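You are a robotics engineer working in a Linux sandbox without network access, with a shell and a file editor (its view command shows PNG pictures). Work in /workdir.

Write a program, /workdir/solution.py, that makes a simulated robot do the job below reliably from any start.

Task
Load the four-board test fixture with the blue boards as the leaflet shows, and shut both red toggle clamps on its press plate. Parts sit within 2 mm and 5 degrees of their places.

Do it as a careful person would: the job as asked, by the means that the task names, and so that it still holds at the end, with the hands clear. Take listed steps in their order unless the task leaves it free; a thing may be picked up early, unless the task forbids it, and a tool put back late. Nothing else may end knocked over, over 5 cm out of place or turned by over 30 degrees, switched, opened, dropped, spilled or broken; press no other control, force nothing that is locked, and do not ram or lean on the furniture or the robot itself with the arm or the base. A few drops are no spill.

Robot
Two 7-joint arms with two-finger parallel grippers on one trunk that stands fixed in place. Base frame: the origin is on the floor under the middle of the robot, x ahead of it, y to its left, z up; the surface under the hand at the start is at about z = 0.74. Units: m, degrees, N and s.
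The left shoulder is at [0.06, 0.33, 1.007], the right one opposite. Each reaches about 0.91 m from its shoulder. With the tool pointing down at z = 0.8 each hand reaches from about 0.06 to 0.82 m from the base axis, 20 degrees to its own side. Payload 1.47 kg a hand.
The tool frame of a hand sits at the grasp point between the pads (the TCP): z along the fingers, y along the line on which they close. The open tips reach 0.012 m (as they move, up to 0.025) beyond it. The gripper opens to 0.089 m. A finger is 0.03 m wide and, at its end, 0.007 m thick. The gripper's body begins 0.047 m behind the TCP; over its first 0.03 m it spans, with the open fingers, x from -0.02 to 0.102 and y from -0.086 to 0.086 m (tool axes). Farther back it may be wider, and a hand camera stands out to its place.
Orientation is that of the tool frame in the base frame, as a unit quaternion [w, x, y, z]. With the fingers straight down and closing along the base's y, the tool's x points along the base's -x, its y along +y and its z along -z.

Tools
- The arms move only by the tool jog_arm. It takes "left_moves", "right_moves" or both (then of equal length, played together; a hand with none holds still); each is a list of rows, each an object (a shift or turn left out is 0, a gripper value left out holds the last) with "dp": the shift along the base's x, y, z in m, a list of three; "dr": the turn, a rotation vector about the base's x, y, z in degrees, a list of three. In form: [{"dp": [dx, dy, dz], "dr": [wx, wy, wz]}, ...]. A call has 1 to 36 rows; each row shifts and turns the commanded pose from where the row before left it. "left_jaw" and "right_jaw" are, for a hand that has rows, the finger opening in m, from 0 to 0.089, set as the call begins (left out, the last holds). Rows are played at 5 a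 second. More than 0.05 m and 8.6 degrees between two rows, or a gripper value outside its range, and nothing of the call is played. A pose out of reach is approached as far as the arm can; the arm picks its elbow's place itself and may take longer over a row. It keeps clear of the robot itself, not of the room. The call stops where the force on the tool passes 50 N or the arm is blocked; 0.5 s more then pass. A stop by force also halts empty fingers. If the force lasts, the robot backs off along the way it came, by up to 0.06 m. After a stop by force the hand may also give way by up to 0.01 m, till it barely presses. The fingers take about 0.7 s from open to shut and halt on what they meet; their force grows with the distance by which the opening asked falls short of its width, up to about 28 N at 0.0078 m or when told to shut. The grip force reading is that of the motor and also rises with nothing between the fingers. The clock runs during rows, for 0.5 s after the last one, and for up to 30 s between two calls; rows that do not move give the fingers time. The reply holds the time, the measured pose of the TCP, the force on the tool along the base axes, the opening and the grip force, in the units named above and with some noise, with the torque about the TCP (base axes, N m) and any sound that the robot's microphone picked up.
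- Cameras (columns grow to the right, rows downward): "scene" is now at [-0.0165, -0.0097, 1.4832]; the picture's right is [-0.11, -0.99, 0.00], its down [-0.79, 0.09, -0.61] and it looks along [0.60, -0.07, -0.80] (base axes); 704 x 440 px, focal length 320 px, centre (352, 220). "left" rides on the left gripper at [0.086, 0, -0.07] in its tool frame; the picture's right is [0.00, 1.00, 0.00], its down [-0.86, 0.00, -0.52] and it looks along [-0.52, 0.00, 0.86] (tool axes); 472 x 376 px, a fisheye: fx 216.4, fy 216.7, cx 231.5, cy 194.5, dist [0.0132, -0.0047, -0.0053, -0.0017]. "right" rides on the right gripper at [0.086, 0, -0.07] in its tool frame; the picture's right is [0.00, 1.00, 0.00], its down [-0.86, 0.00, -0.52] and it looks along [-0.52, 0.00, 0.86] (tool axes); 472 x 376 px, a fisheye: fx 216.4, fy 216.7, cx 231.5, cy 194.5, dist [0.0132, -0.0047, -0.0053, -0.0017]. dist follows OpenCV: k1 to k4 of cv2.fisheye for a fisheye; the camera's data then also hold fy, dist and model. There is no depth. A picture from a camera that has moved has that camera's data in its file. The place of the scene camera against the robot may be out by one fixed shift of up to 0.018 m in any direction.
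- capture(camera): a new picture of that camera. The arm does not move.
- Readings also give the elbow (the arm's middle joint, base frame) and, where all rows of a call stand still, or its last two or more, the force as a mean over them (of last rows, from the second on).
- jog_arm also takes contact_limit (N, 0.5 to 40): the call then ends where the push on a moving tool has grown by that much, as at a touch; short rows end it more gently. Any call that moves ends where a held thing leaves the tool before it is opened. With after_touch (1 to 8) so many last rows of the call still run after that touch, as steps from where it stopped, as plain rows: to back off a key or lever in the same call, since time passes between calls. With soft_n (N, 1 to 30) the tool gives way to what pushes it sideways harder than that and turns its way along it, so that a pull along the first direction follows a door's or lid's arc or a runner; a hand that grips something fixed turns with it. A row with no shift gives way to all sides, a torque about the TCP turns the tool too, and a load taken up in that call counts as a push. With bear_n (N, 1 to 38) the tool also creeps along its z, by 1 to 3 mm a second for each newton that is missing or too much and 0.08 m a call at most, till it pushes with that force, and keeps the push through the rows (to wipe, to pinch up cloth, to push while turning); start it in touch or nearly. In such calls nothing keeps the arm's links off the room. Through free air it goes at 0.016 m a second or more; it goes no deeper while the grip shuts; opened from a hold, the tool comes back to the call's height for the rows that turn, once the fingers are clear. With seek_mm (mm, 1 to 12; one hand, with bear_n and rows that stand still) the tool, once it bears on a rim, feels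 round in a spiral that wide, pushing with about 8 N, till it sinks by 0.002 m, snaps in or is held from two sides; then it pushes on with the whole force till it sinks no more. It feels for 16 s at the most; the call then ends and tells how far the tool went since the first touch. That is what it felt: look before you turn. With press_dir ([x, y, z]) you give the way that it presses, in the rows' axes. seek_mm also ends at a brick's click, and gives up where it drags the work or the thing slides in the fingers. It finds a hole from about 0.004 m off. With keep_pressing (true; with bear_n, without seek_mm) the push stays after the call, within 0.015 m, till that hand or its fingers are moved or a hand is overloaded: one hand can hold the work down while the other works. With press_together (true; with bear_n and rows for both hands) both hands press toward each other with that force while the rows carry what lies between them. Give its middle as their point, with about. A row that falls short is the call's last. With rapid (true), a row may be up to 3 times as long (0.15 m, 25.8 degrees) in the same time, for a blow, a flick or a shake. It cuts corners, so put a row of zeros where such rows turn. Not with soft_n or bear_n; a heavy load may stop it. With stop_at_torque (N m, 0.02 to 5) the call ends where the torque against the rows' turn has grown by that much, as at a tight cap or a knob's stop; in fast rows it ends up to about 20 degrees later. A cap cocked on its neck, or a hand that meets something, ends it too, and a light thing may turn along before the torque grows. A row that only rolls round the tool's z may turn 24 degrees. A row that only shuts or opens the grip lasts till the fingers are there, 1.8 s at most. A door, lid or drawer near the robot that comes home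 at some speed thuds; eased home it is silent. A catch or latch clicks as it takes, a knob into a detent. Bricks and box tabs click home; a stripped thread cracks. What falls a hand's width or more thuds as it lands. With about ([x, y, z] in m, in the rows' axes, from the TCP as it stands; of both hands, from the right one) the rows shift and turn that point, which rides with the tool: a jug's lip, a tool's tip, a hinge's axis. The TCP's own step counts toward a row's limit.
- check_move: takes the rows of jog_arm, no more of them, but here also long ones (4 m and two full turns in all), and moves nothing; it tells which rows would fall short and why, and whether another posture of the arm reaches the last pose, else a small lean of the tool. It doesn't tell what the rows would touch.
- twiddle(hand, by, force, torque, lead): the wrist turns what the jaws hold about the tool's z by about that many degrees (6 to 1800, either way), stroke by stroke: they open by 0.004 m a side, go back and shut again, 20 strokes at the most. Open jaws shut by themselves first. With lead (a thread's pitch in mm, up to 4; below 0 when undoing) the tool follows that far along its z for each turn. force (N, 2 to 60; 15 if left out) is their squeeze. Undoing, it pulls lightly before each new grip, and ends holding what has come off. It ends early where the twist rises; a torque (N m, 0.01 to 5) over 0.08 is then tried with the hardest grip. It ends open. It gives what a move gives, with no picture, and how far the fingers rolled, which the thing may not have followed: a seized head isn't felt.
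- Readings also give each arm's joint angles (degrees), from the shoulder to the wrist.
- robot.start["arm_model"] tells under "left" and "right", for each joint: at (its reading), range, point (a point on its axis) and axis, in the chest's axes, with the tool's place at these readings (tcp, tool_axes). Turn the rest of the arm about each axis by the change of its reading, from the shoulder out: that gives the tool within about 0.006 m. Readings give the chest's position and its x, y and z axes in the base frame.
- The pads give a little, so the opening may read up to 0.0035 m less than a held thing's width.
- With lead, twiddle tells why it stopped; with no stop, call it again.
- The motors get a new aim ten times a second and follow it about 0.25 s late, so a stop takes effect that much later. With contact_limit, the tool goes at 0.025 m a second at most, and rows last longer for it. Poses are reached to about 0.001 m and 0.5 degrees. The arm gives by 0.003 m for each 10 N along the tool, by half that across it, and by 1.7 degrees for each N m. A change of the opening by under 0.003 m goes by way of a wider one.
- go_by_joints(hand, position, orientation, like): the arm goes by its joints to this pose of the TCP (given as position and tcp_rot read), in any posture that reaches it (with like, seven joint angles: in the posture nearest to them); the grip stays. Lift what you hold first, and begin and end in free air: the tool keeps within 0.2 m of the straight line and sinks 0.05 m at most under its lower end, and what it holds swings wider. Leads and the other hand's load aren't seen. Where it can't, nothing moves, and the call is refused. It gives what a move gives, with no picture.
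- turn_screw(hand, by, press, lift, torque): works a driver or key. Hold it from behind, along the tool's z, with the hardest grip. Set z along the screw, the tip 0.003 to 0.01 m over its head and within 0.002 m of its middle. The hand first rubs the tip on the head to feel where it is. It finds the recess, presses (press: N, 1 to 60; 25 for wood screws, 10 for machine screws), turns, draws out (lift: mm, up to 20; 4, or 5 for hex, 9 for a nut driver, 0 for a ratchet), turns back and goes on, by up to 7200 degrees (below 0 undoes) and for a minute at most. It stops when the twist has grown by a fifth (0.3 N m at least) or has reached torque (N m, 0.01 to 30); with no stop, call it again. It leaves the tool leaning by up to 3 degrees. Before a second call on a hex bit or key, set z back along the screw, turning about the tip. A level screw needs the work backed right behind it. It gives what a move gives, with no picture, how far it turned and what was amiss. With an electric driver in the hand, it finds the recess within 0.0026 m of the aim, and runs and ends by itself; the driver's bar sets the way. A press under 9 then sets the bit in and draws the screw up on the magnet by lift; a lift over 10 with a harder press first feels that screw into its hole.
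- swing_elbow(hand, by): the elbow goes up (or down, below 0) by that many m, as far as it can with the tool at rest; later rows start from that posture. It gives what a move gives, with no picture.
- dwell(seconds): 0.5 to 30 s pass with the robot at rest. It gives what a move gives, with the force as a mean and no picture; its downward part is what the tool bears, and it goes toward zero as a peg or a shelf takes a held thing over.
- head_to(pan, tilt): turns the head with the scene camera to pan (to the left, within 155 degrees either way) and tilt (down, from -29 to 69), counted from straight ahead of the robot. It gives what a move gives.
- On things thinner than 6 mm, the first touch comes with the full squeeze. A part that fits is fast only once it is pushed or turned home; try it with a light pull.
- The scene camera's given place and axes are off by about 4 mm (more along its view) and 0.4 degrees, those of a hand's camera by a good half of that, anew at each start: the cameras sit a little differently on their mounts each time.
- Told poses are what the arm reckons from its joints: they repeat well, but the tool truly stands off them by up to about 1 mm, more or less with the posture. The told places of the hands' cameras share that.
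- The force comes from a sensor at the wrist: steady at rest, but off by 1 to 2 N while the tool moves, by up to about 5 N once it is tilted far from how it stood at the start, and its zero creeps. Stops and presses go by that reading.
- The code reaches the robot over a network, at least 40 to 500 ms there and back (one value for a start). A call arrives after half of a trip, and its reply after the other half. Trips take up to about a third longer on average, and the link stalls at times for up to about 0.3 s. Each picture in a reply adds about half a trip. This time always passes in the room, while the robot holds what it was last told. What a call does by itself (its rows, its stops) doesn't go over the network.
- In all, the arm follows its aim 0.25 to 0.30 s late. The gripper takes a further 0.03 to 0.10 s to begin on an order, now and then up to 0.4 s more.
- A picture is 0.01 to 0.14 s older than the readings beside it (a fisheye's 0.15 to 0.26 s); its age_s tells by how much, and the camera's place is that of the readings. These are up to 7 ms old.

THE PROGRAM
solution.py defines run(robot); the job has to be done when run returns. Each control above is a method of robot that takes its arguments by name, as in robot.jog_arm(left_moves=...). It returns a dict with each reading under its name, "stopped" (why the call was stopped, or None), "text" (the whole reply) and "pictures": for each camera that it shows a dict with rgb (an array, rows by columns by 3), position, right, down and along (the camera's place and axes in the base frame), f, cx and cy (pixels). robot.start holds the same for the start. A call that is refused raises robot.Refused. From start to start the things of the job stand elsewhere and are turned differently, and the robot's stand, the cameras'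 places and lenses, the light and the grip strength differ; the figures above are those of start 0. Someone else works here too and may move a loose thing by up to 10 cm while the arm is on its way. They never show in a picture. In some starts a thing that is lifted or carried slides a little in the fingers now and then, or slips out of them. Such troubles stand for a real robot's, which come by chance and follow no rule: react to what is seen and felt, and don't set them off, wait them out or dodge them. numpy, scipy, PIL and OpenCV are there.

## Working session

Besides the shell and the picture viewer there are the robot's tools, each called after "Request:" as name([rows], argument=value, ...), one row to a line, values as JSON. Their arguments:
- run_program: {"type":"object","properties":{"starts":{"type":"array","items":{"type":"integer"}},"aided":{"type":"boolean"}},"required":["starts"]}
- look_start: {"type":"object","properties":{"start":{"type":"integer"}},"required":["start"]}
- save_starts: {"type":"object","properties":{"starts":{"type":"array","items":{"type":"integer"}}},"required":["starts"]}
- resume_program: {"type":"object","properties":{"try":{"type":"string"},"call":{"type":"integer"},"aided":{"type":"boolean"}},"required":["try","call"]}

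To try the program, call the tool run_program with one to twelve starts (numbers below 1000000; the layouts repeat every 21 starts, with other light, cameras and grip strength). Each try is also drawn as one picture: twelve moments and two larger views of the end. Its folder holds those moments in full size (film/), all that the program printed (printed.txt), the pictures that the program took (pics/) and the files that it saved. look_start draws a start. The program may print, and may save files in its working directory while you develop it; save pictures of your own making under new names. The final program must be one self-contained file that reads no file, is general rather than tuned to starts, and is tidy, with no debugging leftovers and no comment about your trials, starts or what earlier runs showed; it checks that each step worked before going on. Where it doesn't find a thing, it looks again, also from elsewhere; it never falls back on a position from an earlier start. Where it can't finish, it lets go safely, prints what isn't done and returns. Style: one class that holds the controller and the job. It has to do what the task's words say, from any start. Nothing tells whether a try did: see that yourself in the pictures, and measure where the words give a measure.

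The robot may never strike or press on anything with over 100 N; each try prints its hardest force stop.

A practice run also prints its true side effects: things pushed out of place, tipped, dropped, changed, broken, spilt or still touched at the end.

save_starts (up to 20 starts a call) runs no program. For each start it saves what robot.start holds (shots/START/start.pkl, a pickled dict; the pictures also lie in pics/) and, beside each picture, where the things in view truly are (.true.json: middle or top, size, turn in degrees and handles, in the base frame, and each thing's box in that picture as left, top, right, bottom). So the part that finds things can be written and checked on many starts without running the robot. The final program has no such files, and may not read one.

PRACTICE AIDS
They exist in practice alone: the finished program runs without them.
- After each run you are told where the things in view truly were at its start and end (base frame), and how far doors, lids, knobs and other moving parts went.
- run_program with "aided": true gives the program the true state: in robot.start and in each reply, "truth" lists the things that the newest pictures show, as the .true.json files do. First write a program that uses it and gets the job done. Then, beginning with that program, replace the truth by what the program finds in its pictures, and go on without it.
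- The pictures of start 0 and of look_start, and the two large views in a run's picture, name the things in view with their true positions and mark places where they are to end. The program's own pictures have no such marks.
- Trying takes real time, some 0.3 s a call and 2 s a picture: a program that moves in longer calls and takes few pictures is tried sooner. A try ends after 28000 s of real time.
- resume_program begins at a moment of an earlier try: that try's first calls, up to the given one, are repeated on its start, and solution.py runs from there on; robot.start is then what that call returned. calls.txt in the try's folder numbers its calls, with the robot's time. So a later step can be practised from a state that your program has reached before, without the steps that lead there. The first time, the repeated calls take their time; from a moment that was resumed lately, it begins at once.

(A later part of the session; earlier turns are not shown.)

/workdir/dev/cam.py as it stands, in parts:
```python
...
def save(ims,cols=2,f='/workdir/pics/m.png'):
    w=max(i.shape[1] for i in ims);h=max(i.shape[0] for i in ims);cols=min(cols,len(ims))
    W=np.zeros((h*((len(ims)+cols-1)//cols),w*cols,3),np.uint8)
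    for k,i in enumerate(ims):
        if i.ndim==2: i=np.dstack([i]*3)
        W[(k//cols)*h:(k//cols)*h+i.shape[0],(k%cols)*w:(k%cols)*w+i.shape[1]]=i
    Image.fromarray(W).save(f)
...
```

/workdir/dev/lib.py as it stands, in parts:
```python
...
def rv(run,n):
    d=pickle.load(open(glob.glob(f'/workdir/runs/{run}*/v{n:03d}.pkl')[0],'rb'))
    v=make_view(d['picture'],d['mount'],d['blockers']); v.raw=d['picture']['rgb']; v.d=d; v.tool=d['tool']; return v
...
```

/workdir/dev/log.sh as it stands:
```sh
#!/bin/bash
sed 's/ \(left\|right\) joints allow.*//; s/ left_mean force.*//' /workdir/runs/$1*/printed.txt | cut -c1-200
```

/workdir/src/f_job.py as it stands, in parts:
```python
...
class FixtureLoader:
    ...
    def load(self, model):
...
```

```bash
cd /workdir && ls runs && cat dev/log.sh && sed 's/ \(left\|right\) joints allow.*//; s/ left_mean force.*//' runs/009_start6/printed.txt | grep -v '^      off' | grep -v '    plan' | cut -c1-150 | head -215
```

```text
003_start5
004_start5
005_start1
006_start1
007_start0
008_start0
009_start1
009_start2
009_start3
009_start4
009_start5
009_start6
#!/bin/bash
sed 's/ \(left\|right\) joints allow.*//; s/ left_mean force.*//' /workdir/runs/$1*/printed.txt | cut -c1-200
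  #1 t3.6 go_ l r0 {'hand': 'left'} -> [ 339.8  350.  1060. ] w88.8 F[0.2, -0.2, -0.2] j[ -4 -39   0 136   0  84  -4]
  #2 t7.4 go_ r r0 {'hand': 'right'} -> [ 339.9 -350.  1059.9] w88.8 F[0.1, 0.2, 0.1] j[ -4 -39   0 136   0  84  -4]
  #3 t8.8 hea l r0 {'pan': 0, 'tilt': 48} -> [ 340.1  349.9 1060.3] w88.8 F[0.3, -0.2, -0.2] j[ -4 -39   0 136   0  84  -4]
  #4 picture v1 scene
      fit fixture v[1] q0.59 n235 [684.3 -42.1 782.6] yaw -89.71 lean 0.13 moved [-9.4 -0.7  0.6] [0.1 0.  0.5]
      fit fixture v[1] q0.17 n67 [667.2 -45.3 782.3] yaw -82.15 lean 0.03 moved [12.1 25.5  0.3] [ 0.   0.  -2.4]
      fit fixture v[1] q0.14 n48 [774.1 -11.4 782. ] yaw -42.75 lean 0.03 moved [-16.6 -10.    0. ] [-0.  -0.   0.4]
      fit fixture v[1] q0.12 n44 [746.1 107.8 782.1] yaw -33.57 lean 0.04 moved [13.6 16.7  0.1] [-0.  -0.   0.2]
== calibrate left (call 4)
  #5 t14.1 jog l r16 {'left_jaw': 0.089} -> [642.6 -18.6 952.4] w88.8 F[0.1, -0.1, -0.2] j[ 16  32  19  81 -13  54  37]
  #6 picture v2 left
      fit fixture v[2] q0.98 n414 [693.3 -47.2 784.4] yaw -89.83 lean 0.08 moved [5.2 9.  1.8] [-0.1 -0.1 -0.1]
  #7 t18.8 jog l r14 {'left_jaw': 0.089} -> [667.9  -9.5 894.7] w88.8 F[0.1, -0.3, 0.1] j[  6  42  32  80 -27  50 -47]
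  #8 picture v3 left
  #9 t23.2 jog l r14 {'left_jaw': 0.089} -> [667.3 -26.5 935.5] w88.8 F[0.1, -0.3, 0.4] j[   0   47   48   72  -39   61 -131]
  #10 picture v4 left
      fit fixture v[2, 3, 4] q0.66 n803 [691.7 -45.6 782. ] yaw -89.96 lean 0.00 moved [-1.6 -1.6  0. ] [-0.  -0.  -0.1]
      mount [-1.35 -1.25  2.5 ] [-0.45 -0.11  0.01]
      fit board v[2] q0.76 n148 [ 560.1 -105.1  745.4] yaw -110.51 lean 18.55 moved [14.8  6.6  5.4] [-17.1  -7.2  -1.6]
      fit board v[2] q0.69 n133 [440.3 -62.3 738.2] yaw -161.34 lean 3.29 moved [18.9  3.  -1.8] [-2.6 -2.1 -1.4]
      fit board v[2] q0.85 n51 [ 506.5 -237.1  740.9] yaw -170.57 lean 4.21 moved [24.8 -6.3  0.9] [ 3.8  1.8 -0.6]
      fit board v[2] q0.80 n126 [456.1  70.4 737.7] yaw -19.29 lean 3.17 moved [-24.6  -5.3  -2.3] [-2.6  1.9  0.7]
      fit probe nest v[2] q0.95 n304 [664.6 303.1 740.7] yaw -42.00 lean 0.29 moved [1.4 3.9 0.7] [-0.1  0.3 -2. ]
      fit press plate v[2] q0.81 n247 [ 539.  -379.9  739.9] yaw 7.39 lean 0.20 moved [18.9 -2.5 -0.1] [ 0.   0.2 -0.6]
      fit post holder v[2] q0.96 n52 [ 811.5 -345.4  740.1] yaw 90.72 lean 0.05 moved [-31.4  -3.5   0.1] [-0.  -0.   0.7]
== search probe nest (call 10)
== calibrate right (call 10)
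  #11 t34.5 jog l r27 {'left_jaw': 0.089} -> [ 339.2  350.6 1060.4] w88.8 F[0.1, -0.3, 0.0] j[-48 -47  28 134  20  89 -28]
  #12 t36.5 go_ l r0 {'hand': 'left'} -> [ 339.7  350.2 1060.2] w88.8 F[0.1, 0.3, 0.0] j[ -4 -39   0 136   0  84  -4]
  #13 t40.4 jog r r15 {'right_jaw': 0.089} -> [647.2 -64.1 952.1] w88.8 F[0.1, -0.2, 0.5] j[ 11  25  17  93 -10  49  36]
  #14 picture v5 right
      fit fixture v[5] q1.00 n418 [689.1 -51.3 780.1] yaw -90.11 lean 0.15 moved [ 5.7 -2.6 -1.9] [ 0.1 -0.1 -0.2]
  #15 t45.2 jog r r14 {'right_jaw': 0.089} -> [658.7 -85.3 895.2] w88.8 F[0.0, -0.1, 0.6] j[ -3  31  30  95 -21  44 -49]
  #16 picture v6 right
  #17 t49.7 jog r r14 {'right_jaw': 0.089} -> [661.4 -68.6 936.5] w88.8 F[0.1, -0.4, 0.2] j[ -14   36   48   89  -34   54 -131]
  #18 picture v7 right
      fit fixture v[5, 6, 7] q0.98 n1196 [688.4 -50.6 782. ] yaw -89.93 lean 0.00 moved [-0.7 -0.7 -0. ] [-0.  -0.   0.2]
      mount [-1.48  1.06 -1.94] [-0.1   0.14 -0.14]
== search post holder (call 18)
== search press plate (call 18)
== search board (call 18)
== install guide post (call 18)
== search post holder (call 18)
== pick guide post (call 18)
  #19 t61.0 jog r r36 {'right_jaw': 0.026} -> [ 805.7 -325.   860.4] w25.6 F[0.1, 0.2, 0.7] j[ -6  56  12  54 -12  59   4]
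  #20 t62.5 jog r r2 {'right_jaw': 0.026} -> [ 805.6 -325.   860.1] w25.6 F[0.2, 0.0, 0.5] j[ -6  56  12  54 -12  59   4]
  #21 picture v8 right
      fit post holder v[8] q0.95 n52 [ 807.9 -350.7  740.1] yaw 90.05 lean 0.04 moved [-0.4  0.4 -0.1] [ 0.   0.  -0.7]
  #22 t66.5 jog r r12 {'contact_limit': 6} -> [ 805.6 -325.9  815. ] w25.6 F[0.1, -0.1, 0.3] j[ -6  59  12  57 -12  54   6]
  #23 t68.1 jog r r2 {'right_jaw': 0} -> [ 805.7 -325.   815.6] w10.0 F[0.0, 0.2, 0.3] j[ -6  59  12  57 -12  54   6]
  #24 t70.2 jog r r6 {} -> [ 805.6 -325.5  860.3] w10.0 F[0.1, 0.0, -0.2] j[ -6  56  12  54 -12  59   5]
== place guide post (call 24)
  #25 t73.6 jog r r12 {} -> [ 738.6 -156.4  865. ] w10.0 F[0.3, -0.2, 0.1] j[  3  44  16  76 -14  50   6]
  #26 picture v9 right
      fit guide post v[9] q0.72 n29 [ 740.8 -155.9  793.9] yaw 105.17 lean 0.01 moved [-0.1  0.   0.4] [-0.  -0.1  0. ]
      fit fixture v[9] q0.99 n363 [688.  -50.6 781.6] yaw -89.93 lean 0.07 moved [-0.  -0.4 -0.4] [ 0.  -0.1 -0. ]
  #27 t75.9 jog r r3 {'contact_limit': 8} -> [ 738.2 -157.8  857. ] w10.0 F[0.0, -0.1, 0.0] j[  3  44  16  76 -14  49   6]
  #28 t78.7 jog r r9 {'contact_limit': 6} -> [ 737.9 -157.2  835.8] w10.0 F[0.0, 0.1, 0.3] j[  4  46  15  77 -14  47   7]
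  #29 picture v10 right
      fit guide post v[10] q0.33 n14 [ 740.1 -156.6  763.6] yaw 105.17 lean 0.01 moved [-0.  -0.  -0.6] [ 0. -0. -0.]
== release (call 29)
  #30 t81.0 jog r r2 {'right_jaw': 0.026} -> [ 738.  -157.2  835.6] w25.6 F[0.2, -0.2, 0.6] j[  4  46  15  77 -14  47   7]
  #31 t82.9 jog r r5 {} -> [ 737.9 -156.8  880.9] w25.6 F[0.2, -0.1, 0.4] j[  3  42  16  75 -13  52   6]
  #32 picture v11 right
      fit fixture v[11] q0.99 n368 [688.1 -50.6 781.6] yaw -89.91 lean 0.06 moved [-0.  -0.3 -0.4] [-0.  -0.1  0. ]
      fit guide post v[11] q0.87 n54 [ 740.3 -156.6  763.9] yaw -89.91 lean 0.09 moved [ 0.   0.1 -0.3] [-0. -0.  0.]
== install guide post (call 32)
== search post holder (call 32)
== pick guide post (call 32)
  #33 t88.8 jog r r15 {'right_jaw': 0.026} -> [ 804.3 -372.6  861.4] w25.6 F[0.1, 0.2, 0.2] j[  8  48 -10  72 -22  41  62]
  #34 picture v12 right
      fit post holder v[12] q1.00 n26 [ 808.2 -350.4  740.1] yaw 90.16 lean 0.04 moved [ 0.3 -0.3 -0. ] [ 0.  -0.   0.1]
  #35 t92.9 jog r r12 {'contact_limit': 6} -> [ 803.9 -371.8  816.2] w25.6 F[0.0, 0.0, 0.1] j[  8  52 -11  73 -23  36  64]
  #36 t94.4 jog r r2 {'right_jaw': 0} -> [ 803.9 -371.7  816.3] w10.0 F[0.1, 0.1, 0.3] j[  8  52 -11  73 -23  36  64]
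  #37 t96.6 jog r r6 {} -> [ 804.9 -371.2  861.5] w10.0 F[-0.2, -0.1, -0.5] j[  8  49 -10  72 -22  41  62]
== place guide post (call 37)
  #38 t103.8 jog r r31 {} -> [738.8  48.5 866.3] w10.0 F[0.4, -0.7, 0.5] j[  7  64  37  52 -11  51 -50]
  #39 picture v13 right
      fit guide post v[13] q0.74 n26 [740.1  53.5 796. ] yaw -150.16 lean 0.40 moved [0.1 0.1 2. ] [-0. -0.  0.]
      fit fixture v[13] q0.96 n51 [688.7 -50.6 782.1] yaw -89.89 lean 0.02 moved [-0.   0.3  0.1] [-0.  0.  0.]
  #40 t106.1 jog r r3 {'contact_limit': 8} -> [739.1  49.7 858.4] w10.0 F[0.2, -0.3, 0.5] j[  7  64  36  52 -11  50 -50]
  #41 t108.8 jog r r9 {'contact_limit': 6} -> [739.1  50.2 836.3] w10.0 F[0.5, 2.2, 1.6] j[  6  66  36  54 -11  47 -51]
  #42 picture v14 right
      fit guide post v[14] q0.25 n9 [740.6  56.1 765.9] yaw -150.01 lean 0.35 moved [0.  0.1 1.8] [-0.1  0.  -0. ]
== release (call 42)
  #43 t111.2 jog r r2 {'right_jaw': 0.026} -> [738.9  49.3 836.2] w25.6 F[0.4, -0.6, 0.7] j[  6  66  36  54 -11  47 -51]
  #44 t113.2 jog r r5 {} -> [738.9  48.9 880.8] w25.6 F[0.3, -0.8, 0.4] j[  6  63  37  52 -10  52 -50]
  #45 picture v15 right
      fit fixture v[15] q1.00 n53 [688.6 -50.3 781.9] yaw -89.93 lean 0.01 moved [-0.3  0.2 -0.1] [ 0.  0. -0.]
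      fit guide post v[15] q0.83 n48 [740.3  55.7 764.4] yaw -89.93 lean 0.21 moved [ 0.  -0.2  0. ] [ 0.2  0.  -0. ]
== install probe nest (call 45)
== search probe nest (call 45)
== pick probe nest (call 45)
  #46 t118.8 jog r r19 {'right_jaw': 0.089} -> [ 339.5 -351.  1059.4] w88.8 F[-0.1, 0.3, 0.0] j[-34 -43  20 135  14  86 -20]
  #47 t120.7 go_ r r0 {'hand': 'right'} -> [ 339.9 -350.7 1059.8] w88.8 F[0.0, 0.1, 0.2] j[ -4 -39   0 135   0  84  -4]
  #48 t124.9 jog l r16 {'left_jaw': 0.022} -> [659.  295.2 823.4] w21.6 F[-0.2, -0.1, 0.0] j[  0  30   7 104 -25  40  72]
  #49 picture v16 left
      fit probe nest v[16] q0.94 n295 [661.4 305.6 740.5] yaw -41.92 lean 0.47 moved [-4.1 -0.3 -0.3] [-0.3 -0.2  0.1]
  #50 t129.3 jog l r12 {'contact_limit': 6} -> [659.7 303.5 778.4] w21.6 F[-0.1, -0.2, 0.3] j[  0  34   5 105 -26  35  73]
  #51 t131.0 jog l r2 {'left_jaw': 0} -> [659.6 303.5 778.6] w12.0 F[0.1, -0.1, -0.1] j[  0  34   5 105 -26  35  73]
  #52 t133.2 jog l r6 {} -> [659.  303.3 822.4] w12.0 F[0.0, -0.2, -3.2] j[  0  30   6 104 -24  40  71]
== place probe nest (call 52)
  #53 t139.1 jog l r25 {} -> [575.6 -50.7 881.2] w12.0 F[0.0, 0.0, -3.1] j[ 19  32  24  94 -30  48  58]
  #54 picture v17 left
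      fit probe nest v[17] q0.87 n245 [578.9 -47.2 843. ] yaw -89.87 lean 0.09 moved [-3.4  0.3 -0.4] [-0.  0.  0.]
      fit fixture v[17] q1.00 n284 [692.3 -45.8 782. ] yaw -89.92 lean 0.04 moved [0.1 0.6 0. ] [-0.  0.  0.]
  #55 t146.1 jog l r26 {'contact_limit': 8} -> [688.9 -49.6 881.6] w12.0 F[-0.3, -0.1, -3.4] j[ 22  52  21  59 -29  60  46]
  #56 t151.5 jog l r22 {'contact_limit': 6} -> [689.3 -49.2 820.7] w12.0 F[0.2, 0.0, -0.1] j[ 22  56  19  62 -30  54  47]
  #57 picture v18 left
      fit probe nest v[18] q0.89 n229 [692.2 -45.6 782.4] yaw -89.82 lean 0.54 moved [-0.2 -0.2 -0.1] [-0.2  0.2 -0.1]
== release (call 57)
  #58 t154.2 jog l r2 {'left_jaw': 0.022} -> [688.8 -49.1 820.6] w21.6 F[-0.1, 0.0, 0.0] j[ 22  56  19  63 -30  54  48]
  #59 t156.2 jog l r5 {} -> [689.4 -49.6 864.1] w21.6 F[-0.3, -0.3, 0.2] j[ 22  53  20  60 -28  58  46]
  #60 picture v19 left
      fit fixture v[19] q0.97 n132 [692.2 -45.9 782.6] yaw -89.89 lean 0.08 moved [0.3 0.6 0.6] [-0.1  0.   0.1]
      fit probe nest v[19] q0.88 n253 [691.5 -45.5 782.3] yaw -89.76 lean 0.47 moved [-0.1 -0.7 -0.1] [ 0.1 -0.1  0.1]
== install board (call 60)
== search board (call 60)
== pick board (call 60)
  #61 t164.8 jog l r12 {'left_jaw': 0.028} -> [442.8 -63.3 816.9] w27.6 F[-0.2, 0.1, 0.2] j[ 22  30  26 105 -16  52  74]
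  #62 picture v20 left
      fit board v[20] q0.84 n156 [441.6 -61.8 738.3] yaw -160.77 lean 0.79 moved [-1.4 -0.   0.2] [1.8 1.8 0.6]
  #63 t168.7 jog l r11 {'contact_limit': 6} -> [442.6 -62.6 774.5] w27.6 F[-0.3, -0.2, 0.3] j[ 24  33  24 108 -19  43  77]
  #64 t170.5 jog l r2 {'left_jaw': 0} -> [442.6 -62.5 774.6] w16.0 F[-0.2, 0.0, 0.4] j[ 24  33  24 108 -19  43  77]
  #65 t172.6 jog l r6 {} -> [440.3 -61.3 820.2] w16.0 F[0.0, -0.4, -0.3] j[ 23  28  26 108 -16  48  75]
== place board (call 65)
  #66 t177.2 jog l r18 {} -> [660.3   7.3 846.9] w16.0 F[0.0, -0.2, -0.2] j[ 23  51   9  62  -8  68 122]
  #67 picture v21 left
      fit board v[21] q0.76 n73 [656.9   8.  811.7] yaw -90.13 lean 1.09 moved [-0.9 -3.3 -1.1] [-1.  -0.4 -0.1]
      fit probe nest v[21] q0.22 n28 [693.1 -44.5 782.6] yaw -89.86 lean 0.45 moved [-1.   1.6  0.3] [ 0.   0.  -0.1]
  #68 t179.7 jog l r3 {'contact_limit': 8} -> [663.4   6.6 840. ] w16.0 F[-0.2, -0.3, -0.2] j[ 23  52   9  61  -8  67 122]
  #69 t181.7 jog l r5 {'contact_limit': 6} -> [663.7   5.1 828.5] w16.0 F[-0.4, 0.0, 0.4] j[ 23  53   9  62  -8  66 122]
  #70 picture v22 left
      fit board v[22] q0.74 n73 [661.3   5.7 793.1] yaw -89.77 lean 1.46 moved [ 0.   0.7 -0.2] [-0.9 -0.1 -0.1]
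== release (call 70)
  #71 t184.0 jog l r2 {'left_jaw': 0.028} -> [663.8   5.3 828.5] w28.0 F[-0.2, -0.3, 0.2] j[ 23  53   9  62  -8  66 122]
  #72 t186.1 jog l r5 {} -> [663.4   5.1 873.7] w28.0 F[-0.4, -0.2, -0.2] j[ 24  50   9  58  -8  72 122]
  #73 picture v23 left
      fit probe nest v[23] q0.22 n39 [693.9 -44.7 782.3] yaw -89.80 lean 0.45 moved [-0.8  2.3  0. ] [ 0.  0. -0.]
      fit board v[23] q0.89 n155 [660.5   5.7 792.1] yaw -90.03 lean 0.65 moved [ 0.  -0.8 -1. ] [ 0.9 -0.3 -0.3]
== install board (call 73)
== search board (call 73)
== pick board (call 73)
  #74 t193.2 jog l r11 {'left_jaw': 0.036} -> [457.4  70.2 820.2] w36.0 F[-0.4, -0.3, 0.1] j[ 27  17  10 121 -18  49 120]
  #75 picture v24 left
      fit board v[24] q0.81 n110 [453.6  70.9 739.5] yaw -19.91 lean 0.30 moved [-2.6 -0.4  1.7] [ 2.6 -1.6 -0.7]
  #76 t197.3 jog l r12 {'contact_limit': 6} -> [453.6  70.5 777.6] w36.0 F[-0.3, -0.3, -0.2] j[ 28  22  11 123 -25  43 128]
  #77 t199.2 jog l r2 {'left_jaw': 0} -> [453.6  70.4 777.9] w24.0 F[-0.3, -0.2, 0.3] j[ 28  22  11 123 -25  43 128]
  #78 t201.4 jog l r6 {} -> [450.8  68.1 822.1] w24.0 F[-0.4, -0.3, -0.3] j[ 27  16  12 122 -22  50 124]
== place board (call 78)
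  #79 t206.3 jog l r20 {} -> [660.6 -98.  850.2] w24.0 F[-0.2, -0.3, 0.0] j[ 28  56  19  57 -28  60  50]
  #80 picture v25 left
      fit board v[25] q0.66 n65 [661.5 -94.8 812.7] yaw -90.21 lean 0.68 moved [-3.4  0.4  0.2] [-0.8  0.2 -0.4]
      fit probe nest v[25] q0.81 n246 [691.2 -45.3 782.2] yaw -89.84 lean 0.51 moved [-0.2 -0.3 -0.1] [-0.   0.  -0.1]
  #81 t208.7 jog l r3 {'contact_limit': 8} -> [ 659.5 -100.9  841.9] w24.0 F[-0.3, -0.2, -0.1] j[ 28  57  18  57 -28  59  50]
  #82 t210.6 jog l r5 {'contact_limit': 6} -> [ 659.3 -100.7  831.2] w24.0 F[-0.3, -0.1, 2.1] j[ 28  57  18  59 -28  57  51]
  #83 picture v26 left
      fit board v[26] q0.63 n62 [661.  -97.9 794.2] yaw -89.53 lean 0.90 moved [0.1 0.5 0.6] [-0.7  0.1  0.1]
== release (call 83)
  #84 t213.1 jog l r2 {'left_jaw': 0.036} -> [ 659.3 -100.9  830.2] w36.0 F[-0.3, -0.1, -0.3] j[ 28  57  18  59 -28  56  51]
  #85 t215.1 jog l r5 {} -> [ 659.  -101.1  875.5] w36.0 F[-0.4, 0.1, 0.0] j[ 29  54  18  56 -27  62  50]
  #86 picture v27 left
      fit probe nest v[27] q0.80 n231 [691.1 -44.8 782.1] yaw -89.83 lean 0.48 moved [-0.7 -0.5 -0.2] [-0.   0.  -0.1]
      fit board v[27] q0.86 n125 [660.5 -96.8 794.2] yaw -89.60 lean 1.69 moved [-1.1 -0.5 -0.1] [-0.2  1.4 -0. ]
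== install board (call 86)
== search board (call 86)
== pick board (call 86)
  #87 t222.2 jog l r19 {'left_jaw': 0.089} -> [ 339.1  349.2 1060.5] w88.8 F[-0.3, -0.3, -0.3] j[ -7 -40   2 136   1  84  -5]
  #88 t225.8 jog r r13 {'right_jaw': 0.028} -> [ 469.  -234.8  820.3] w27.6 F[-0.2, 0.1, 0.3] j[  1   4  13 140  -8  35  12]
  #89 picture v28 right
      fit board v[28] q0.87 n169 [ 507.3 -237.3  744.2] yaw -172.59 lean 8.78 moved [-4.5 -4.3  3.4] [-3.6  6.7  1.7]
  #90 t230.3 jog r r14 {'contact_limit': 6} -> [ 502.5 -237.5  779.3] w27.6 F[0.1, 0.1, 0.4] j[  1  13  10 140  -9  19  11]
  #91 t232.0 jog r r2 {'right_jaw': 0} -> [ 502.4 -237.5  779.3] w16.0 F[0.1, -0.1, 0.4] j[  1  13  10 140  -9  19  11]
  #92 t234.4 jog r r7 {} -> [ 461.8 -239.7  820.7] w16.0 F[0.1, 0.0, -0.1] j[  0   0  13 148  -2  24   7]
== place board (call 92)
  #93 t240.2 jog r r24 {} -> [722.5 -96.6 847.3] w16.0 F[0.1, 0.2, -0.1] j[ 12  59  17  48 -15  74 -65]
  #94 picture v29 right
      fit board v[29] q0.93 n81 [723.1 -97.3 812.6] yaw -89.38 lean 1.33 moved [ 0.4  0.6 -0.5] [-1.4  0.   0.6]
      fit probe nest v[29] q0.90 n155 [687.9 -50.6 781.8] yaw -89.73 lean 0.43 moved [ 0.1 -0.3 -0.5] [0. 0. 0.]
  #95 t242.8 jog r r4 {'contact_limit': 8} -> [ 717.8 -101.8  838.6] w16.0 F[0.0, 0.1, 0.1] j[ 10  56  17  56 -16  69 -64]
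  #96 t244.8 jog r r5 {'contact_limit': 6} -> [ 718.3 -101.6  827.9] w16.0 F[0.3, 0.2, 2.8] j[ 10  56  17  57 -16  68 -64]
  #97 picture v30 right
      fit board v[30] q0.93 n81 [ 719.2 -102.3  793.6] yaw -89.99 lean 0.49 moved [-0.1 -0.3  0.3] [-0.3  0.1 -0.3]
== release (call 97)
  #98 t247.1 jog r r2 {'right_jaw': 0.028} -> [ 718.3 -101.5  826.8] w28.0 F[0.0, 0.0, 0.2] j[ 10  57  17  56 -16  69 -64]
  #99 t249.0 jog r r5 {} -> [ 717.9 -101.1  871.5] w28.0 F[-0.2, -0.1, 0.2] j[ 11  55  17  52 -15  74 -65]
  #100 picture v31 right
      fit probe nest v[31] q0.97 n176 [687.7 -50.5 781.7] yaw -89.71 lean 0.45 moved [ 0.  -0.6 -0.6] [0. 0. 0.]
      fit board v[31] q0.91 n161 [ 719.2 -102.1  793.1] yaw -89.77 lean 0.25 moved [-0.3 -0.  -0.4] [ 0.5 -0.4  0.2]
== install board (call 100)
== search board (call 100)
== pick board (call 100)
  #101 t256.2 jog r r25 {'right_jaw': 0.036} -> [ 567.5 -108.9  824.7] w36.0 F[-0.1, 0.4, -0.1] j[20 34  3 91  0 67 44]
  #102 picture v32 right
      fit board v[32] q0.91 n171 [ 558.4 -108.5  748.7] yaw -110.64 lean 14.95 moved [-1.7 -0.2  3.6] [3.2 1.6 0.3]
  #103 t260.2 jog r r11 {'contact_limit': 6} -> [ 566.2 -107.5  783.6] w36.0 F[0.0, 0.0, 0.1] j[21 35  3 98 -1 56 45]
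  #104 t261.7 jog r r2 {'right_jaw': 0} -> [ 566.2 -107.5  783.8] w24.0 F[0.1, 0.0, 0.3] j[21 35  3 98 -1 56 45]
  #105 t263.9 jog r r6 {} -> [ 564.2 -108.1  828.2] w24.0 F[0.1, 0.3, -0.3] j[21 31  3 97 -1 61 45]
== place board (call 105)
  #106 t267.5 jog r r13 {} -> [718.3   1.8 848.4] w24.0 F[0.1, -0.1, -0.2] j[26 62  5 42 -8 70 30]
  #107 picture v33 right
      fit board v[33] q0.71 n65 [720.4   1.2 813.6] yaw -89.66 lean 0.84 moved [0.5 0.4 1.1] [-0.9  0.3  0.2]
      fit probe nest v[33] q0.77 n84 [687.9 -50.  782.4] yaw -89.77 lean 0.46 moved [-0.5 -0.3  0.1] [ 0. -0. -0.]
  #108 t269.9 jog r r4 {'contact_limit': 8} -> [717.1   2.7 838.9] w24.0 F[0.0, 0.0, 0.1] j[26 62  4 45 -8 67 30]
  #109 t272.0 jog r r5 {'contact_limit': 6} -> [716.5   2.8 829. ] w24.0 F[-0.1, -0.1, 1.0] j[26 62  4 46 -8 66 30] STOP stopped in row 5 (right hand)
  #110 picture v34 right
      fit board v[34] q0.69 n63 [719.    2.  794.1] yaw -90.27 lean 2.16 moved [ 0.2  0.2 -0.2] [-1.5  0.7 -0.7]
== release (call 110)
  #111 t274.3 jog r r2 {'right_jaw': 0.036} -> [716.6   2.9 829. ] w36.0 F[0.1, -0.1, 0.3] j[26 62  4 46 -8 66 30]
  #112 t276.4 jog r r5 {} -> [716.4   2.8 874.4] w36.0 F[0.0, 0.0, 0.2] j[26 61  4 41 -8 72 30]
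  #113 picture v35 right
      fit probe nest v[35] q0.79 n84 [688.  -50.1 782.1] yaw -89.75 lean 0.45 moved [-0.4 -0.3 -0.2] [ 0.  0. -0.]
      fit board v[35] q0.90 n128 [718.7   2.2 793.7] yaw -90.10 lean 0.75 moved [-0.3 -0.3 -0.3] [ 1.4 -0.4  0.2]
== install press plate (call 113)
== search press plate (call 113)
```

```bash
cd /workdir && dev/log.sh 008 | grep -A1 -E '^  #(13[4-9]|14[0-9]) t' | cut -c1-150; sed -n '154,157p' runs/009_start6/calls.txt | cut -c1-900; python - <<'E'
import json,glob
f=glob.glob('shots/0/**/*.true.json',recursive=True)[0]
print(json.dumps(json.load(open(f)))[:900])
E
cat dev/ov.py dev/lib.py
```

```text
  #134 t258.7 jog r r15 {'right_jaw': 0.089} -> [ 339.6 -349.5 1059.7] w88.4 F[-0.5, -0.3, -0.6] j[ -7 -39   2 136   1  84  -5]
      off [-0.4  0.5 -0.3] [ 0.  -0.  -0.2]
  #135 t263.3 jog l r20 {'left_jaw': 0.032} -> [635.3 187.5 903.6] w31.6 F[0.1, 0.4, -0.6] j[   4   29   -8   97   57   70 -121]
      off [-0.3 -0.5  0.7] [-0.2  0.2 -0.1]
--
  #137 t266.2 jog l r11 {'contact_limit': 6} -> [635.4 155.  873.7] w31.6 F[0.0, 0.7, -0.5] j[   7   32   -6   98   59   65 -122]
      off [-0.4  0.4  0.9] [-0.2  0.2  0. ]
  #138 t267.4 jog l r2 {'left_jaw': 0} -> [638.1 155.  874.2] w14.4 F[4.8, -0.6, -0.6] j[   7   32   -6   98   59   65 -122]
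      off [2.4 0.3 1.1] [-0.  -0.4  0. ]
  #139 t268.8 jog l r4 {} -> [638.1 146.1 885.3] w14.4 F[7.7, -0.3, -2.4] j[  13   29   -8   98   50   60 -112]
      off [2.3 0.9 0.7] [-0.1 -0.5  0.3]
  #140 t270.2 jog l r4 {} -> [637.8 135.3 895.3] w14.4 F[8.5, 0.1, -1.7] j[  19   28  -11   96   39   58 -101]
      off [1.9 1.4 0.8] [ 0.1 -0.3  0.2]
  #141 t271.7 jog l r4 {} -> [638.1 122.1 903.5] w14.4 F[9.1, 0.6, -1.9] j[ 26  28 -14  92  27  58 -90]
      off [2.1 1.1 1.3] [ 0.  -0.2  0.3]
  #142 t273.1 jog l r4 {} -> [637.8 108.2 908.6] w14.4 F[10.8, 0.6, -1.3] j[ 34  31 -19  87  18  62 -80]
      off [1.7 1.3 1.1] [-0.  -0.6  0.2]
  #143 t274.5 jog l r4 {} -> [637.8  93.  911.4] w14.4 F[13.3, 0.3, -1.5] j[ 39  36 -21  79   9  69 -72]
      off [1.6 0.9 1.3] [ 0.2 -0.6  0.1]
  #144 t275.7 jog l r3 {} -> [637.8  82.5 912.1] w14.4 F[11.8, 2.3, -0.8] j[ 41  41 -22  71   4  75 -67] heard=click
      off [1.6 1.7 1.8] [ 0.  -0.2  0.4]
--
  #146 t277.4 jog l r2 {'left_jaw': 0.032} -> [637.9  82.6 912.1] w31.6 F[0.4, 0.3, -0.1] j[ 41  41 -22  71   4  76 -67]
      off [1.2 1.3 1.2] [ 0.  -0.2  0.3]
  #147 t279.0 jog l r5 {} -> [632.5  71.1 954.2] w31.6 F[0.6, 0.1, -0.3] j[ 41  41 -21  63   3  83 -67]
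      off [-5.3 -2.5 -2. ] [ 0.1  0.8 -0.4]
--
  #149 t283.3 jog l r15 {'left_jaw': 0.089} -> [ 336.1  348.8 1057.8] w88.8 F[0.3, 0.2, -0.2] j[ 31 -45 -24 136 -16  87  14]
      off [-3.9 -1.2 -2.2] [-0.5 -0.2 -0.3]
154 371.9 s capture
155 374.5 s jog_arm
156 376.2 s jog_arm
157 376.6 s capture
{"time_s": 0.0, "things": [{"name": "guide post", "centre": [0.758, -0.325, 0.78], "size": [0.01, 0.01, 0.073], "yaw": 90.0, "tilt": 0, "foot_top_z": [0.744, 0.817], "box": [418, 146, 423, 156]}, {"name": "guide post", "centre": [0.758, -0.375, 0.78], "size": [0.01, 0.01, 0.073], "yaw": 90.0, "tilt": 0, "foot_top_z": [0.744, 0.817], "box": [433, 145, 438, 155]}, {"name": "probe nest", "centre": [0.572, 0.298, 0.752], "size": [0.24, 0.14, 0.025], "yaw": 142.0, "tilt": 0, "foot_top_z": [0.74, 0.765], "box": [172, 184, 268, 261]}, {"name": "timer board", "centre": [0.369, -0.109, 0.749], "size": [0.07, 0.044, 0.018], "yaw": -90.0, "tilt": 0, "foot_top_z": [0.74, 0.758], "box": [358, 258, 387, 276]}, {"name": "timer board", "centre": [0.356, -0.209, 0.749], "size": [0.07, 0.044, 0.018], "yaw": -170.0, "tilt": 0, "foot_top_z": [0.74, 0.758], "box": [399, 255, 425, 282]}, {"name": "timer board
exec(open('/workdir/dev/lib.py').read())
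a=sys.argv[1:]; run,sc,cols=a[0],float(a[1]),int(a[2])
save([overlay(run,int(n),sc)[:int(330*sc)] for n in a[3:]],cols)
import sys,pickle,glob,os,time,json; sys.path.insert(0,'/workdir/dev')
for _f in sorted(glob.glob('/workdir/src/*.py')): exec(compile(open(_f).read(),_f,'exec'))
from cam import save,grid
from base import qmat
np.set_printoptions(precision=4,suppress=True,linewidth=170)
def getview(n,hand,mount=np.eye(4)):
    p=pickle.load(open('runs/'+n+'.pkl','rb')); r=p['reading']
    tool=pose(r[hand+'_position'],qmat(r[hand+'_tcp_rot']))
    v=make_view(p,mount,placed(tool,finger_boxes(r[hand+'_grip_width'])+PALM,0.003)); v.raw=p['rgb']; v.tool=tool; return v
def draw(model,frame,view,sc=3,crop=True,reach=1.5,blockers=(),im=None):
    m=match_edges(model,frame,view,reach,blockers); px=project(view,apply(frame,m.points)); miss=((px-m.pixels)*m.across).sum(1)
    if im is None: im=cv2.resize((255*np.clip(view.rgb*0.5,0,1)**0.8).astype(np.uint8),None,fx=sc,fy=sc,interpolation=cv2.INTER_CUBIC)
    for p,s,d in zip(px,m.strength,miss):
        c=(0,255,0) if s>0.2 and abs(d)<0.8 else (255,255,0) if s>0.2 else (255,0,0)
        cv2.circle(im,tuple(int(round(((a+.5)*sc-.5)*16)) for a in p),14,c,-1,cv2.LINE_AA,4)
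    if crop and len(px):
        g=10 if crop is True else crop
        lo=np.maximum((px.min(0)-g)*sc,0).astype(int); hi=((px.max(0)+g)*sc).astype(int); im=im[lo[1]:hi[1],lo[0]:hi[0]]
    return im
def show(f): return f'{np.round(f[:3,3]*1e3,1)} yaw {heading(f):.2f} lean {lean(f):.2f}'
def wire(view,boxes,sc=2,im=None,col=(0,255,255)):
    if im is None: im=cv2.resize((255*np.clip(view.rgb*0.5,0,1)**0.8).astype(np.uint8),None,fx=sc,fy=sc,interpolation=cv2.INTER_CUBIC)
    for m,h in boxes:
        for i,a in enumerate(CORNERS):
            for b in CORNERS[i+1:]:
                if (a!=b).sum()==1:
                    P=apply(m,(a+np.linspace(0,1,20)[:,None]*(b-a))*h); P=P[apply(inverse(view.frame),P)[:,2]>0.02]
                    if len(P)>1: cv2.polylines(im,[np.clip(((project(view,P)+.5)*sc-.5)*16,-1e6,1e6).astype(np.int32)],False,col,1,cv2.LINE_AA,4)
    return im
def truth(s):
    th={}
    for c in ['scene','left','right']:
        for t in json.load(open(f'/workdir/shots/{s}/pics/000_{c}.true.json'))['things']: th[(t['name'],tuple(t['centre']))]=t
    return list(th.values())
MODELS={m.name:m for m in (FIXTURE,HOLDER,POST,NEST,BOARD,PLATE,LEVER)}
def rv(run,n):
    d=pickle.load(open(glob.glob(f'/workdir/runs/{run}*/v{n:03d}.pkl')[0],'rb'))
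    v=make_view(d['picture'],d['mount'],d['blockers']); v.raw=d['picture']['rgb']; v.d=d; v.tool=d['tool']; return v
def rfits(run): return pickle.load(open(glob.glob(f'/workdir/runs/{run}*/fits.pkl')[0],'rb'))
def overlay(run,n,sc=2):
    v=rv(run,n); im=cv2.resize((255*np.clip(v.rgb*0.5,0,1)**0.8).astype(np.uint8),None,fx=sc,fy=sc,interpolation=cv2.INTER_CUBIC)
    for name,ns,fr,q,bl in rfits(run):
        if ns==[n]: im=draw(MODELS[name],fr,v,sc,False,blockers=bl,im=im)
    cv2.putText(im,str(n),(5,25),0,.8,(255,255,0),2)
    return im
```

```bash
cd /workdir && cat > dev/t1.py <<'E'
exec(open('/workdir/dev/lib.py').read())
ims=[]
for n in (19,21,23,27):
    v=rv('009_start6',n)
    ims.append(cv2.resize(v.raw[20:260,100:400],None,fx=2.5,fy=2.5,interpolation=cv2.INTER_CUBIC))
save(ims,2)
E
python dev/t1.py; cat dev/cam.py | head -40
```

```text
import numpy as np, pickle, cv2
from PIL import Image
def load(f): return pickle.load(open(f,'rb'))
def axes(p):
    R=np.array([p['right'],p['down'],p['along']],float).T
    u,_,v=np.linalg.svd(R); return u@v
def proj(p,X):
    c=(np.asarray(X,float)-np.array(p['position']))@axes(p)
    if 'dist' not in p:
        return np.stack([p['cx']+p['f']*c[...,0]/c[...,2],p['cy']+p['f']*c[...,1]/c[...,2]],-1)
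    r=np.hypot(c[...,0],c[...,1])+1e-12; t=np.arctan2(r,c[...,2]); k=p['dist']; t2=t*t
    d=t*(1+t2*(k[0]+t2*(k[1]+t2*(k[2]+t2*k[3]))))/r
    return np.stack([p['cx']+p['f']*d*c[...,0],p['cy']+p['fy']*d*c[...,1]],-1)
def ray(p,uv):
    uv=np.asarray(uv,float)
    x=(uv[...,0]-p['cx'])/p['f']; y=(uv[...,1]-p['cy'])/p.get('fy',p['f'])
    if 'dist' not in p: d=np.stack([x,y,np.ones_like(x)],-1)
    else:
        td=np.hypot(x,y)+1e-12; t=td.copy(); k=p['dist']
        for _ in range(10):
            t2=t*t; t=td/(1+t2*(k[0]+t2*(k[1]+t2*(k[2]+t2*k[3]))))
        d=np.stack([np.sin(t)*x/td,np.sin(t)*y/td,np.cos(t)],-1)
    d=d@axes(p).T
    return d/np.linalg.norm(d,axis=-1,keepdims=True)
def onz(p,uv,z):
    d=ray(p,uv); o=np.array(p['position']); return o+d*((z-o[2])/d[...,2])[...,None]
def rect(p,o,ex,ey,w,h,res):
    """plane picture: column along ex, row along -ey, centred on o"""
    nx,ny=int(round(w/res)),int(round(h/res))
    a=(np.arange(nx)-(nx-1)/2)*res; b=-(np.arange(ny)-(ny-1)/2)*res
    X=np.array(o)+a[None,:,None]*np.array(ex)+b[:,None,None]*np.array(ey)
    uv=proj(p,X).astype(np.float32)
    return cv2.remap(np.ascontiguousarray(p['rgb']),uv[...,0],uv[...,1],cv2.INTER_CUBIC)
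def tri(ps,uvs):
    A=np.zeros((3,3));b=np.zeros(3)
    for p,uv in zip(ps,uvs):
        d=ray(p,uv);M=np.eye(3)-np.outer(d,d);A+=M;b+=M@np.array(p['position'])
    return np.linalg.solve(A,b)
def save(ims,cols=2,f='/workdir/pics/m.png'):
    w=max(i.shape[1] for i in ims);h=max(i.shape[0] for i in ims);cols=min(cols,len(ims))
```

View /workdir/pics/m.png

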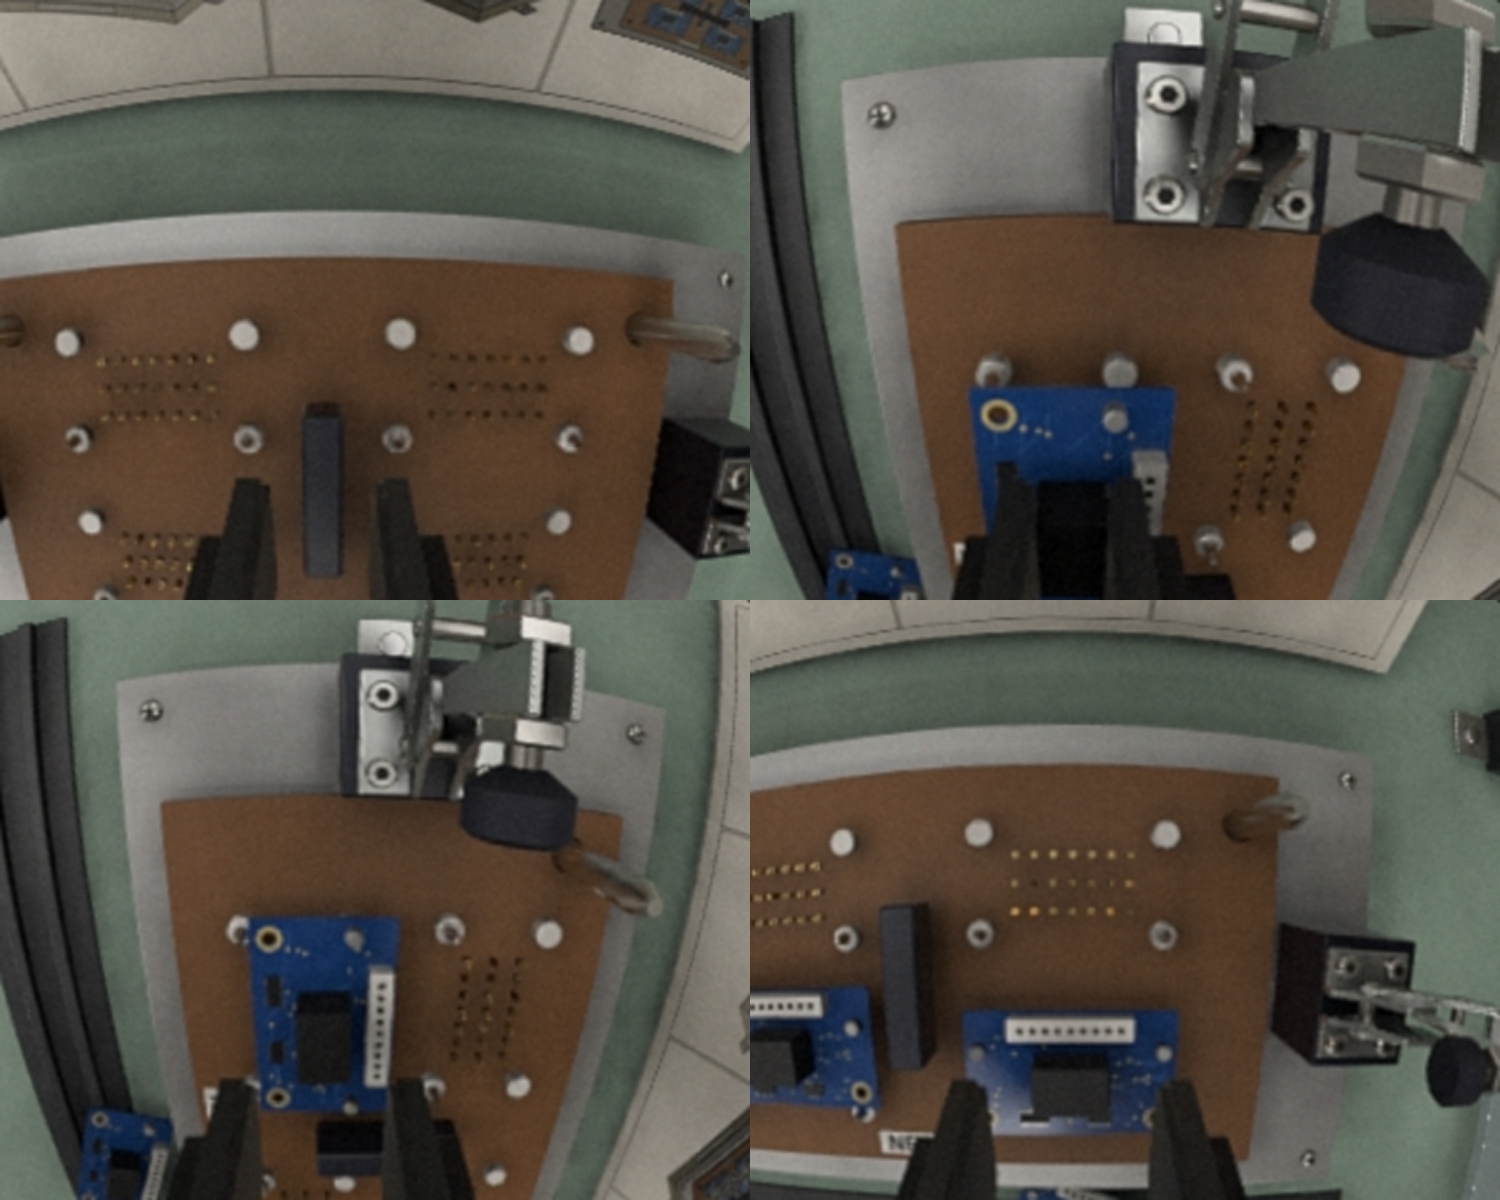

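```bash
cd /workdir && for s in 1 2 3 4 5 6; do echo "--- $s"; grep -vE '^(  |==|lever|cpu)' runs/009_start$s/printed.txt | head -8 | cut -c1-150; grep -A1 -E 'fit fixture v\[[0-9]+, ' runs/009_start$s/printed.txt | cut -c1-140;  grep -E 'STOP' runs/009_start$s/printed.txt | cut -c1-230 | sed 's/j\[.*\] STOP/STOP/' | cut -c1-170; done
```

```text
--- 1
the fingers missed the board
the board is no longer where it was
the left hand has no clear way
the left hand has no clear way
the left hand has no clear way
the left hand has no clear way
the left hand has no clear way
Traceback (most recent call last):
--
      fit fixture v[5, 6, 7] q0.99 n1205 [638.1  -0.4 782. ] yaw -89.94 lean 0.00 moved [-2.6 -1.9  0. ] [ 0.  -0.   0.2]
      mount [-3.64  0.62  4.44] [ 0.01  0.32 -0.1 ]
  #41 t101.5 jog r r9 {'contact_limit': 6} -> [689.  100.9 854.2] w10.0 F[-0.1, -0.2, 1.5] STOP stopped in row 5 (right hand): the force on the tool changed by as much as
--- 2
the board is no longer where it was
the board slipped out of the fingers
the right hand has no clear way
      fit fixture v[2, 3, 4] q0.96 n1177 [687.4 -50.5 782. ] yaw -89.82 lean 0.00 moved [1.7 0.7 0. ] [-0.  -0.   0.2]
      mount [ 0.28 -2.03 -0.44] [-0.24  0.32 -0.1 ]
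--
      fit fixture v[5, 6, 7] q0.99 n1208 [687.9 -49.8 782. ] yaw -90.44 lean 0.00 moved [ 2.9 -2.4  0. ] [-0.  -0.  -0.4]
      mount [4.77 1.07 4.15] [ 0.05 -0.31  0.26]
  #45 t109.0 jog r r9 {'contact_limit': 6} -> [738.7  50.3 852.1] w10.0 F[-0.8, -0.2, -0.4] STOP stopped in row 6 (right hand): the force on the tool changed by as much a
  #106 t241.5 jog r r29 {} -> [558.   11.6 868.1] w0.0 F[1.0, -0.3, 0.4] STOP stopped in row 12 (right hand): the held thing left the tool; the commanded pose is now the 
  #137 t313.0 jog r r8 {'contact_limit': 5} -> [ 684.6 -411.   776.2] w24.0 F[0.0, 0.0, 0.2] STOP stopped in row 8 (right hand): the force on the tool changed by as much 
--- 3
the probe nest slipped out of the fingers
the board slipped out of the fingers
      fit fixture v[2, 3, 4] q0.96 n1166 [637.9 -51.  782. ] yaw -90.22 lean 0.00 moved [ 1.5 -2.1  0. ] [ 0.  -0.  -0.1]
      mount [ 1.49 -0.32  6.44] [-0.07 -0.18  0.09]
--
      fit fixture v[5, 6, 7] q0.97 n1189 [637.9 -50.5 782. ] yaw -90.11 lean 0.00 moved [ 1.2 -2.   0. ] [ 0.  -0.  -0.1]
      mount [ 1.09  0.92 -0.01] [-0.21 -0.02  0.15]
  #74 t175.9 jog l r5 {'contact_limit': 6} -> [ 604.  -103.5  829.4] w24.0 F[0.1, 0.6, 0.6] STOP stopped in row 5 (left hand): the force on the tool changed by as much as
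  #112 t255.0 jog r r22 {} -> [ 548.3 -103.   865.9] w0.0 F[0.6, 0.6, -0.2] STOP stopped in row 15 (right hand): the held thing left the tool; the commanded pose is now t
  #136 t308.3 jog r r12 {'contact_limit': 6} -> [639.5 -50.5 858.4] w14.0 F[0.1, 0.0, -2.1] STOP stopped in row 12 (right hand): the force on the tool changed by as much 
--- 4
the press plate slipped out of the fingers
the press plate met something on its way in
      fit fixture v[2, 3, 4] q0.97 n1166 [637.7 -49.4 782. ] yaw -89.60 lean 0.00 moved [ 2.1 -2.9  0. ] [0.  0.  0.2]
      mount [1.39 1.45 1.61] [-0.18  0.24 -0.26]
--
      fit fixture v[5, 6, 7] q0.97 n1201 [638.1 -49.3 782. ] yaw -89.91 lean 0.00 moved [ 3.   1.8 -0. ] [0.  0.  0.1]
      mount [ 0.57 -1.44 -6.47] [-0.29  0.36 -0.07]
  #40 t86.0 jog r r9 {'contact_limit': 6} -> [687.4  56.8 851.8] w9.9 F[-0.4, -0.3, -0.4] STOP stopped in row 5 (right hand): the force on the tool changed by as much as 
  #60 t130.5 jog l r22 {'contact_limit': 6} -> [637.1 -50.5 820.6] w12.2 F[-0.2, 0.7, -2.4] STOP stopped in row 22 (left hand): the force on the tool changed by as much a
  #126 t262.6 jog r r27 {} -> [ 441.4 -251.3  881.7] w0.0 F[-0.2, 1.9, -0.3] STOP stopped in row 15 (right hand): the held thing left the tool; the commanded pose is now 
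  #136 t286.2 jog r r26 {'contact_limit': 8} -> [621.6 -46.4 884.3] w14.1 F[-2.6, 0.4, -3.5] STOP stopped in row 24 (right hand): the force on the tool changed by as much
  #139 t292.5 jog r r8 {'contact_limit': 5} -> [339.1 -49.7 814.7] w14.1 F[0.6, -0.3, -2.0] STOP stopped in row 7 (right hand): the force on the tool changed by as much a
--- 5
the probe nest is no longer where it was
      fit fixture v[2, 3, 4] q0.97 n1180 [687.7 -50.2 782. ] yaw -90.14 lean 0.00 moved [ 0.4 -0.3 -0. ] [-0.   0.  -0.1]
      mount [0.54 0.18 0.15] [-0.04 -0.02  0.02]
--
      fit fixture v[5, 6, 7] q0.99 n1207 [686.  -50.1 782. ] yaw -89.98 lean 0.00 moved [ 2.7 -2.2 -0. ] [-0.  -0.   0.1]
      mount [2.63 1.75 0.71] [-0.01  0.06 -0.11]
--- 6
      fit fixture v[2, 3, 4] q0.66 n803 [691.7 -45.6 782. ] yaw -89.96 lean 0.00 moved [-1.6 -1.6  0. ] [-0.  -0.  -0.1]
      mount [-1.35 -1.25  2.5 ] [-0.45 -0.11  0.01]
--
      fit fixture v[5, 6, 7] q0.98 n1196 [688.4 -50.6 782. ] yaw -89.93 lean 0.00 moved [-0.7 -0.7 -0. ] [-0.  -0.   0.2]
      mount [-1.48  1.06 -1.94] [-0.1   0.14 -0.14]
  #109 t272.0 jog r r5 {'contact_limit': 6} -> [716.5   2.8 829. ] w24.0 F[-0.1, -0.1, 1.0] STOP stopped in row 5 (right hand): the force on the tool changed by as much a
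```

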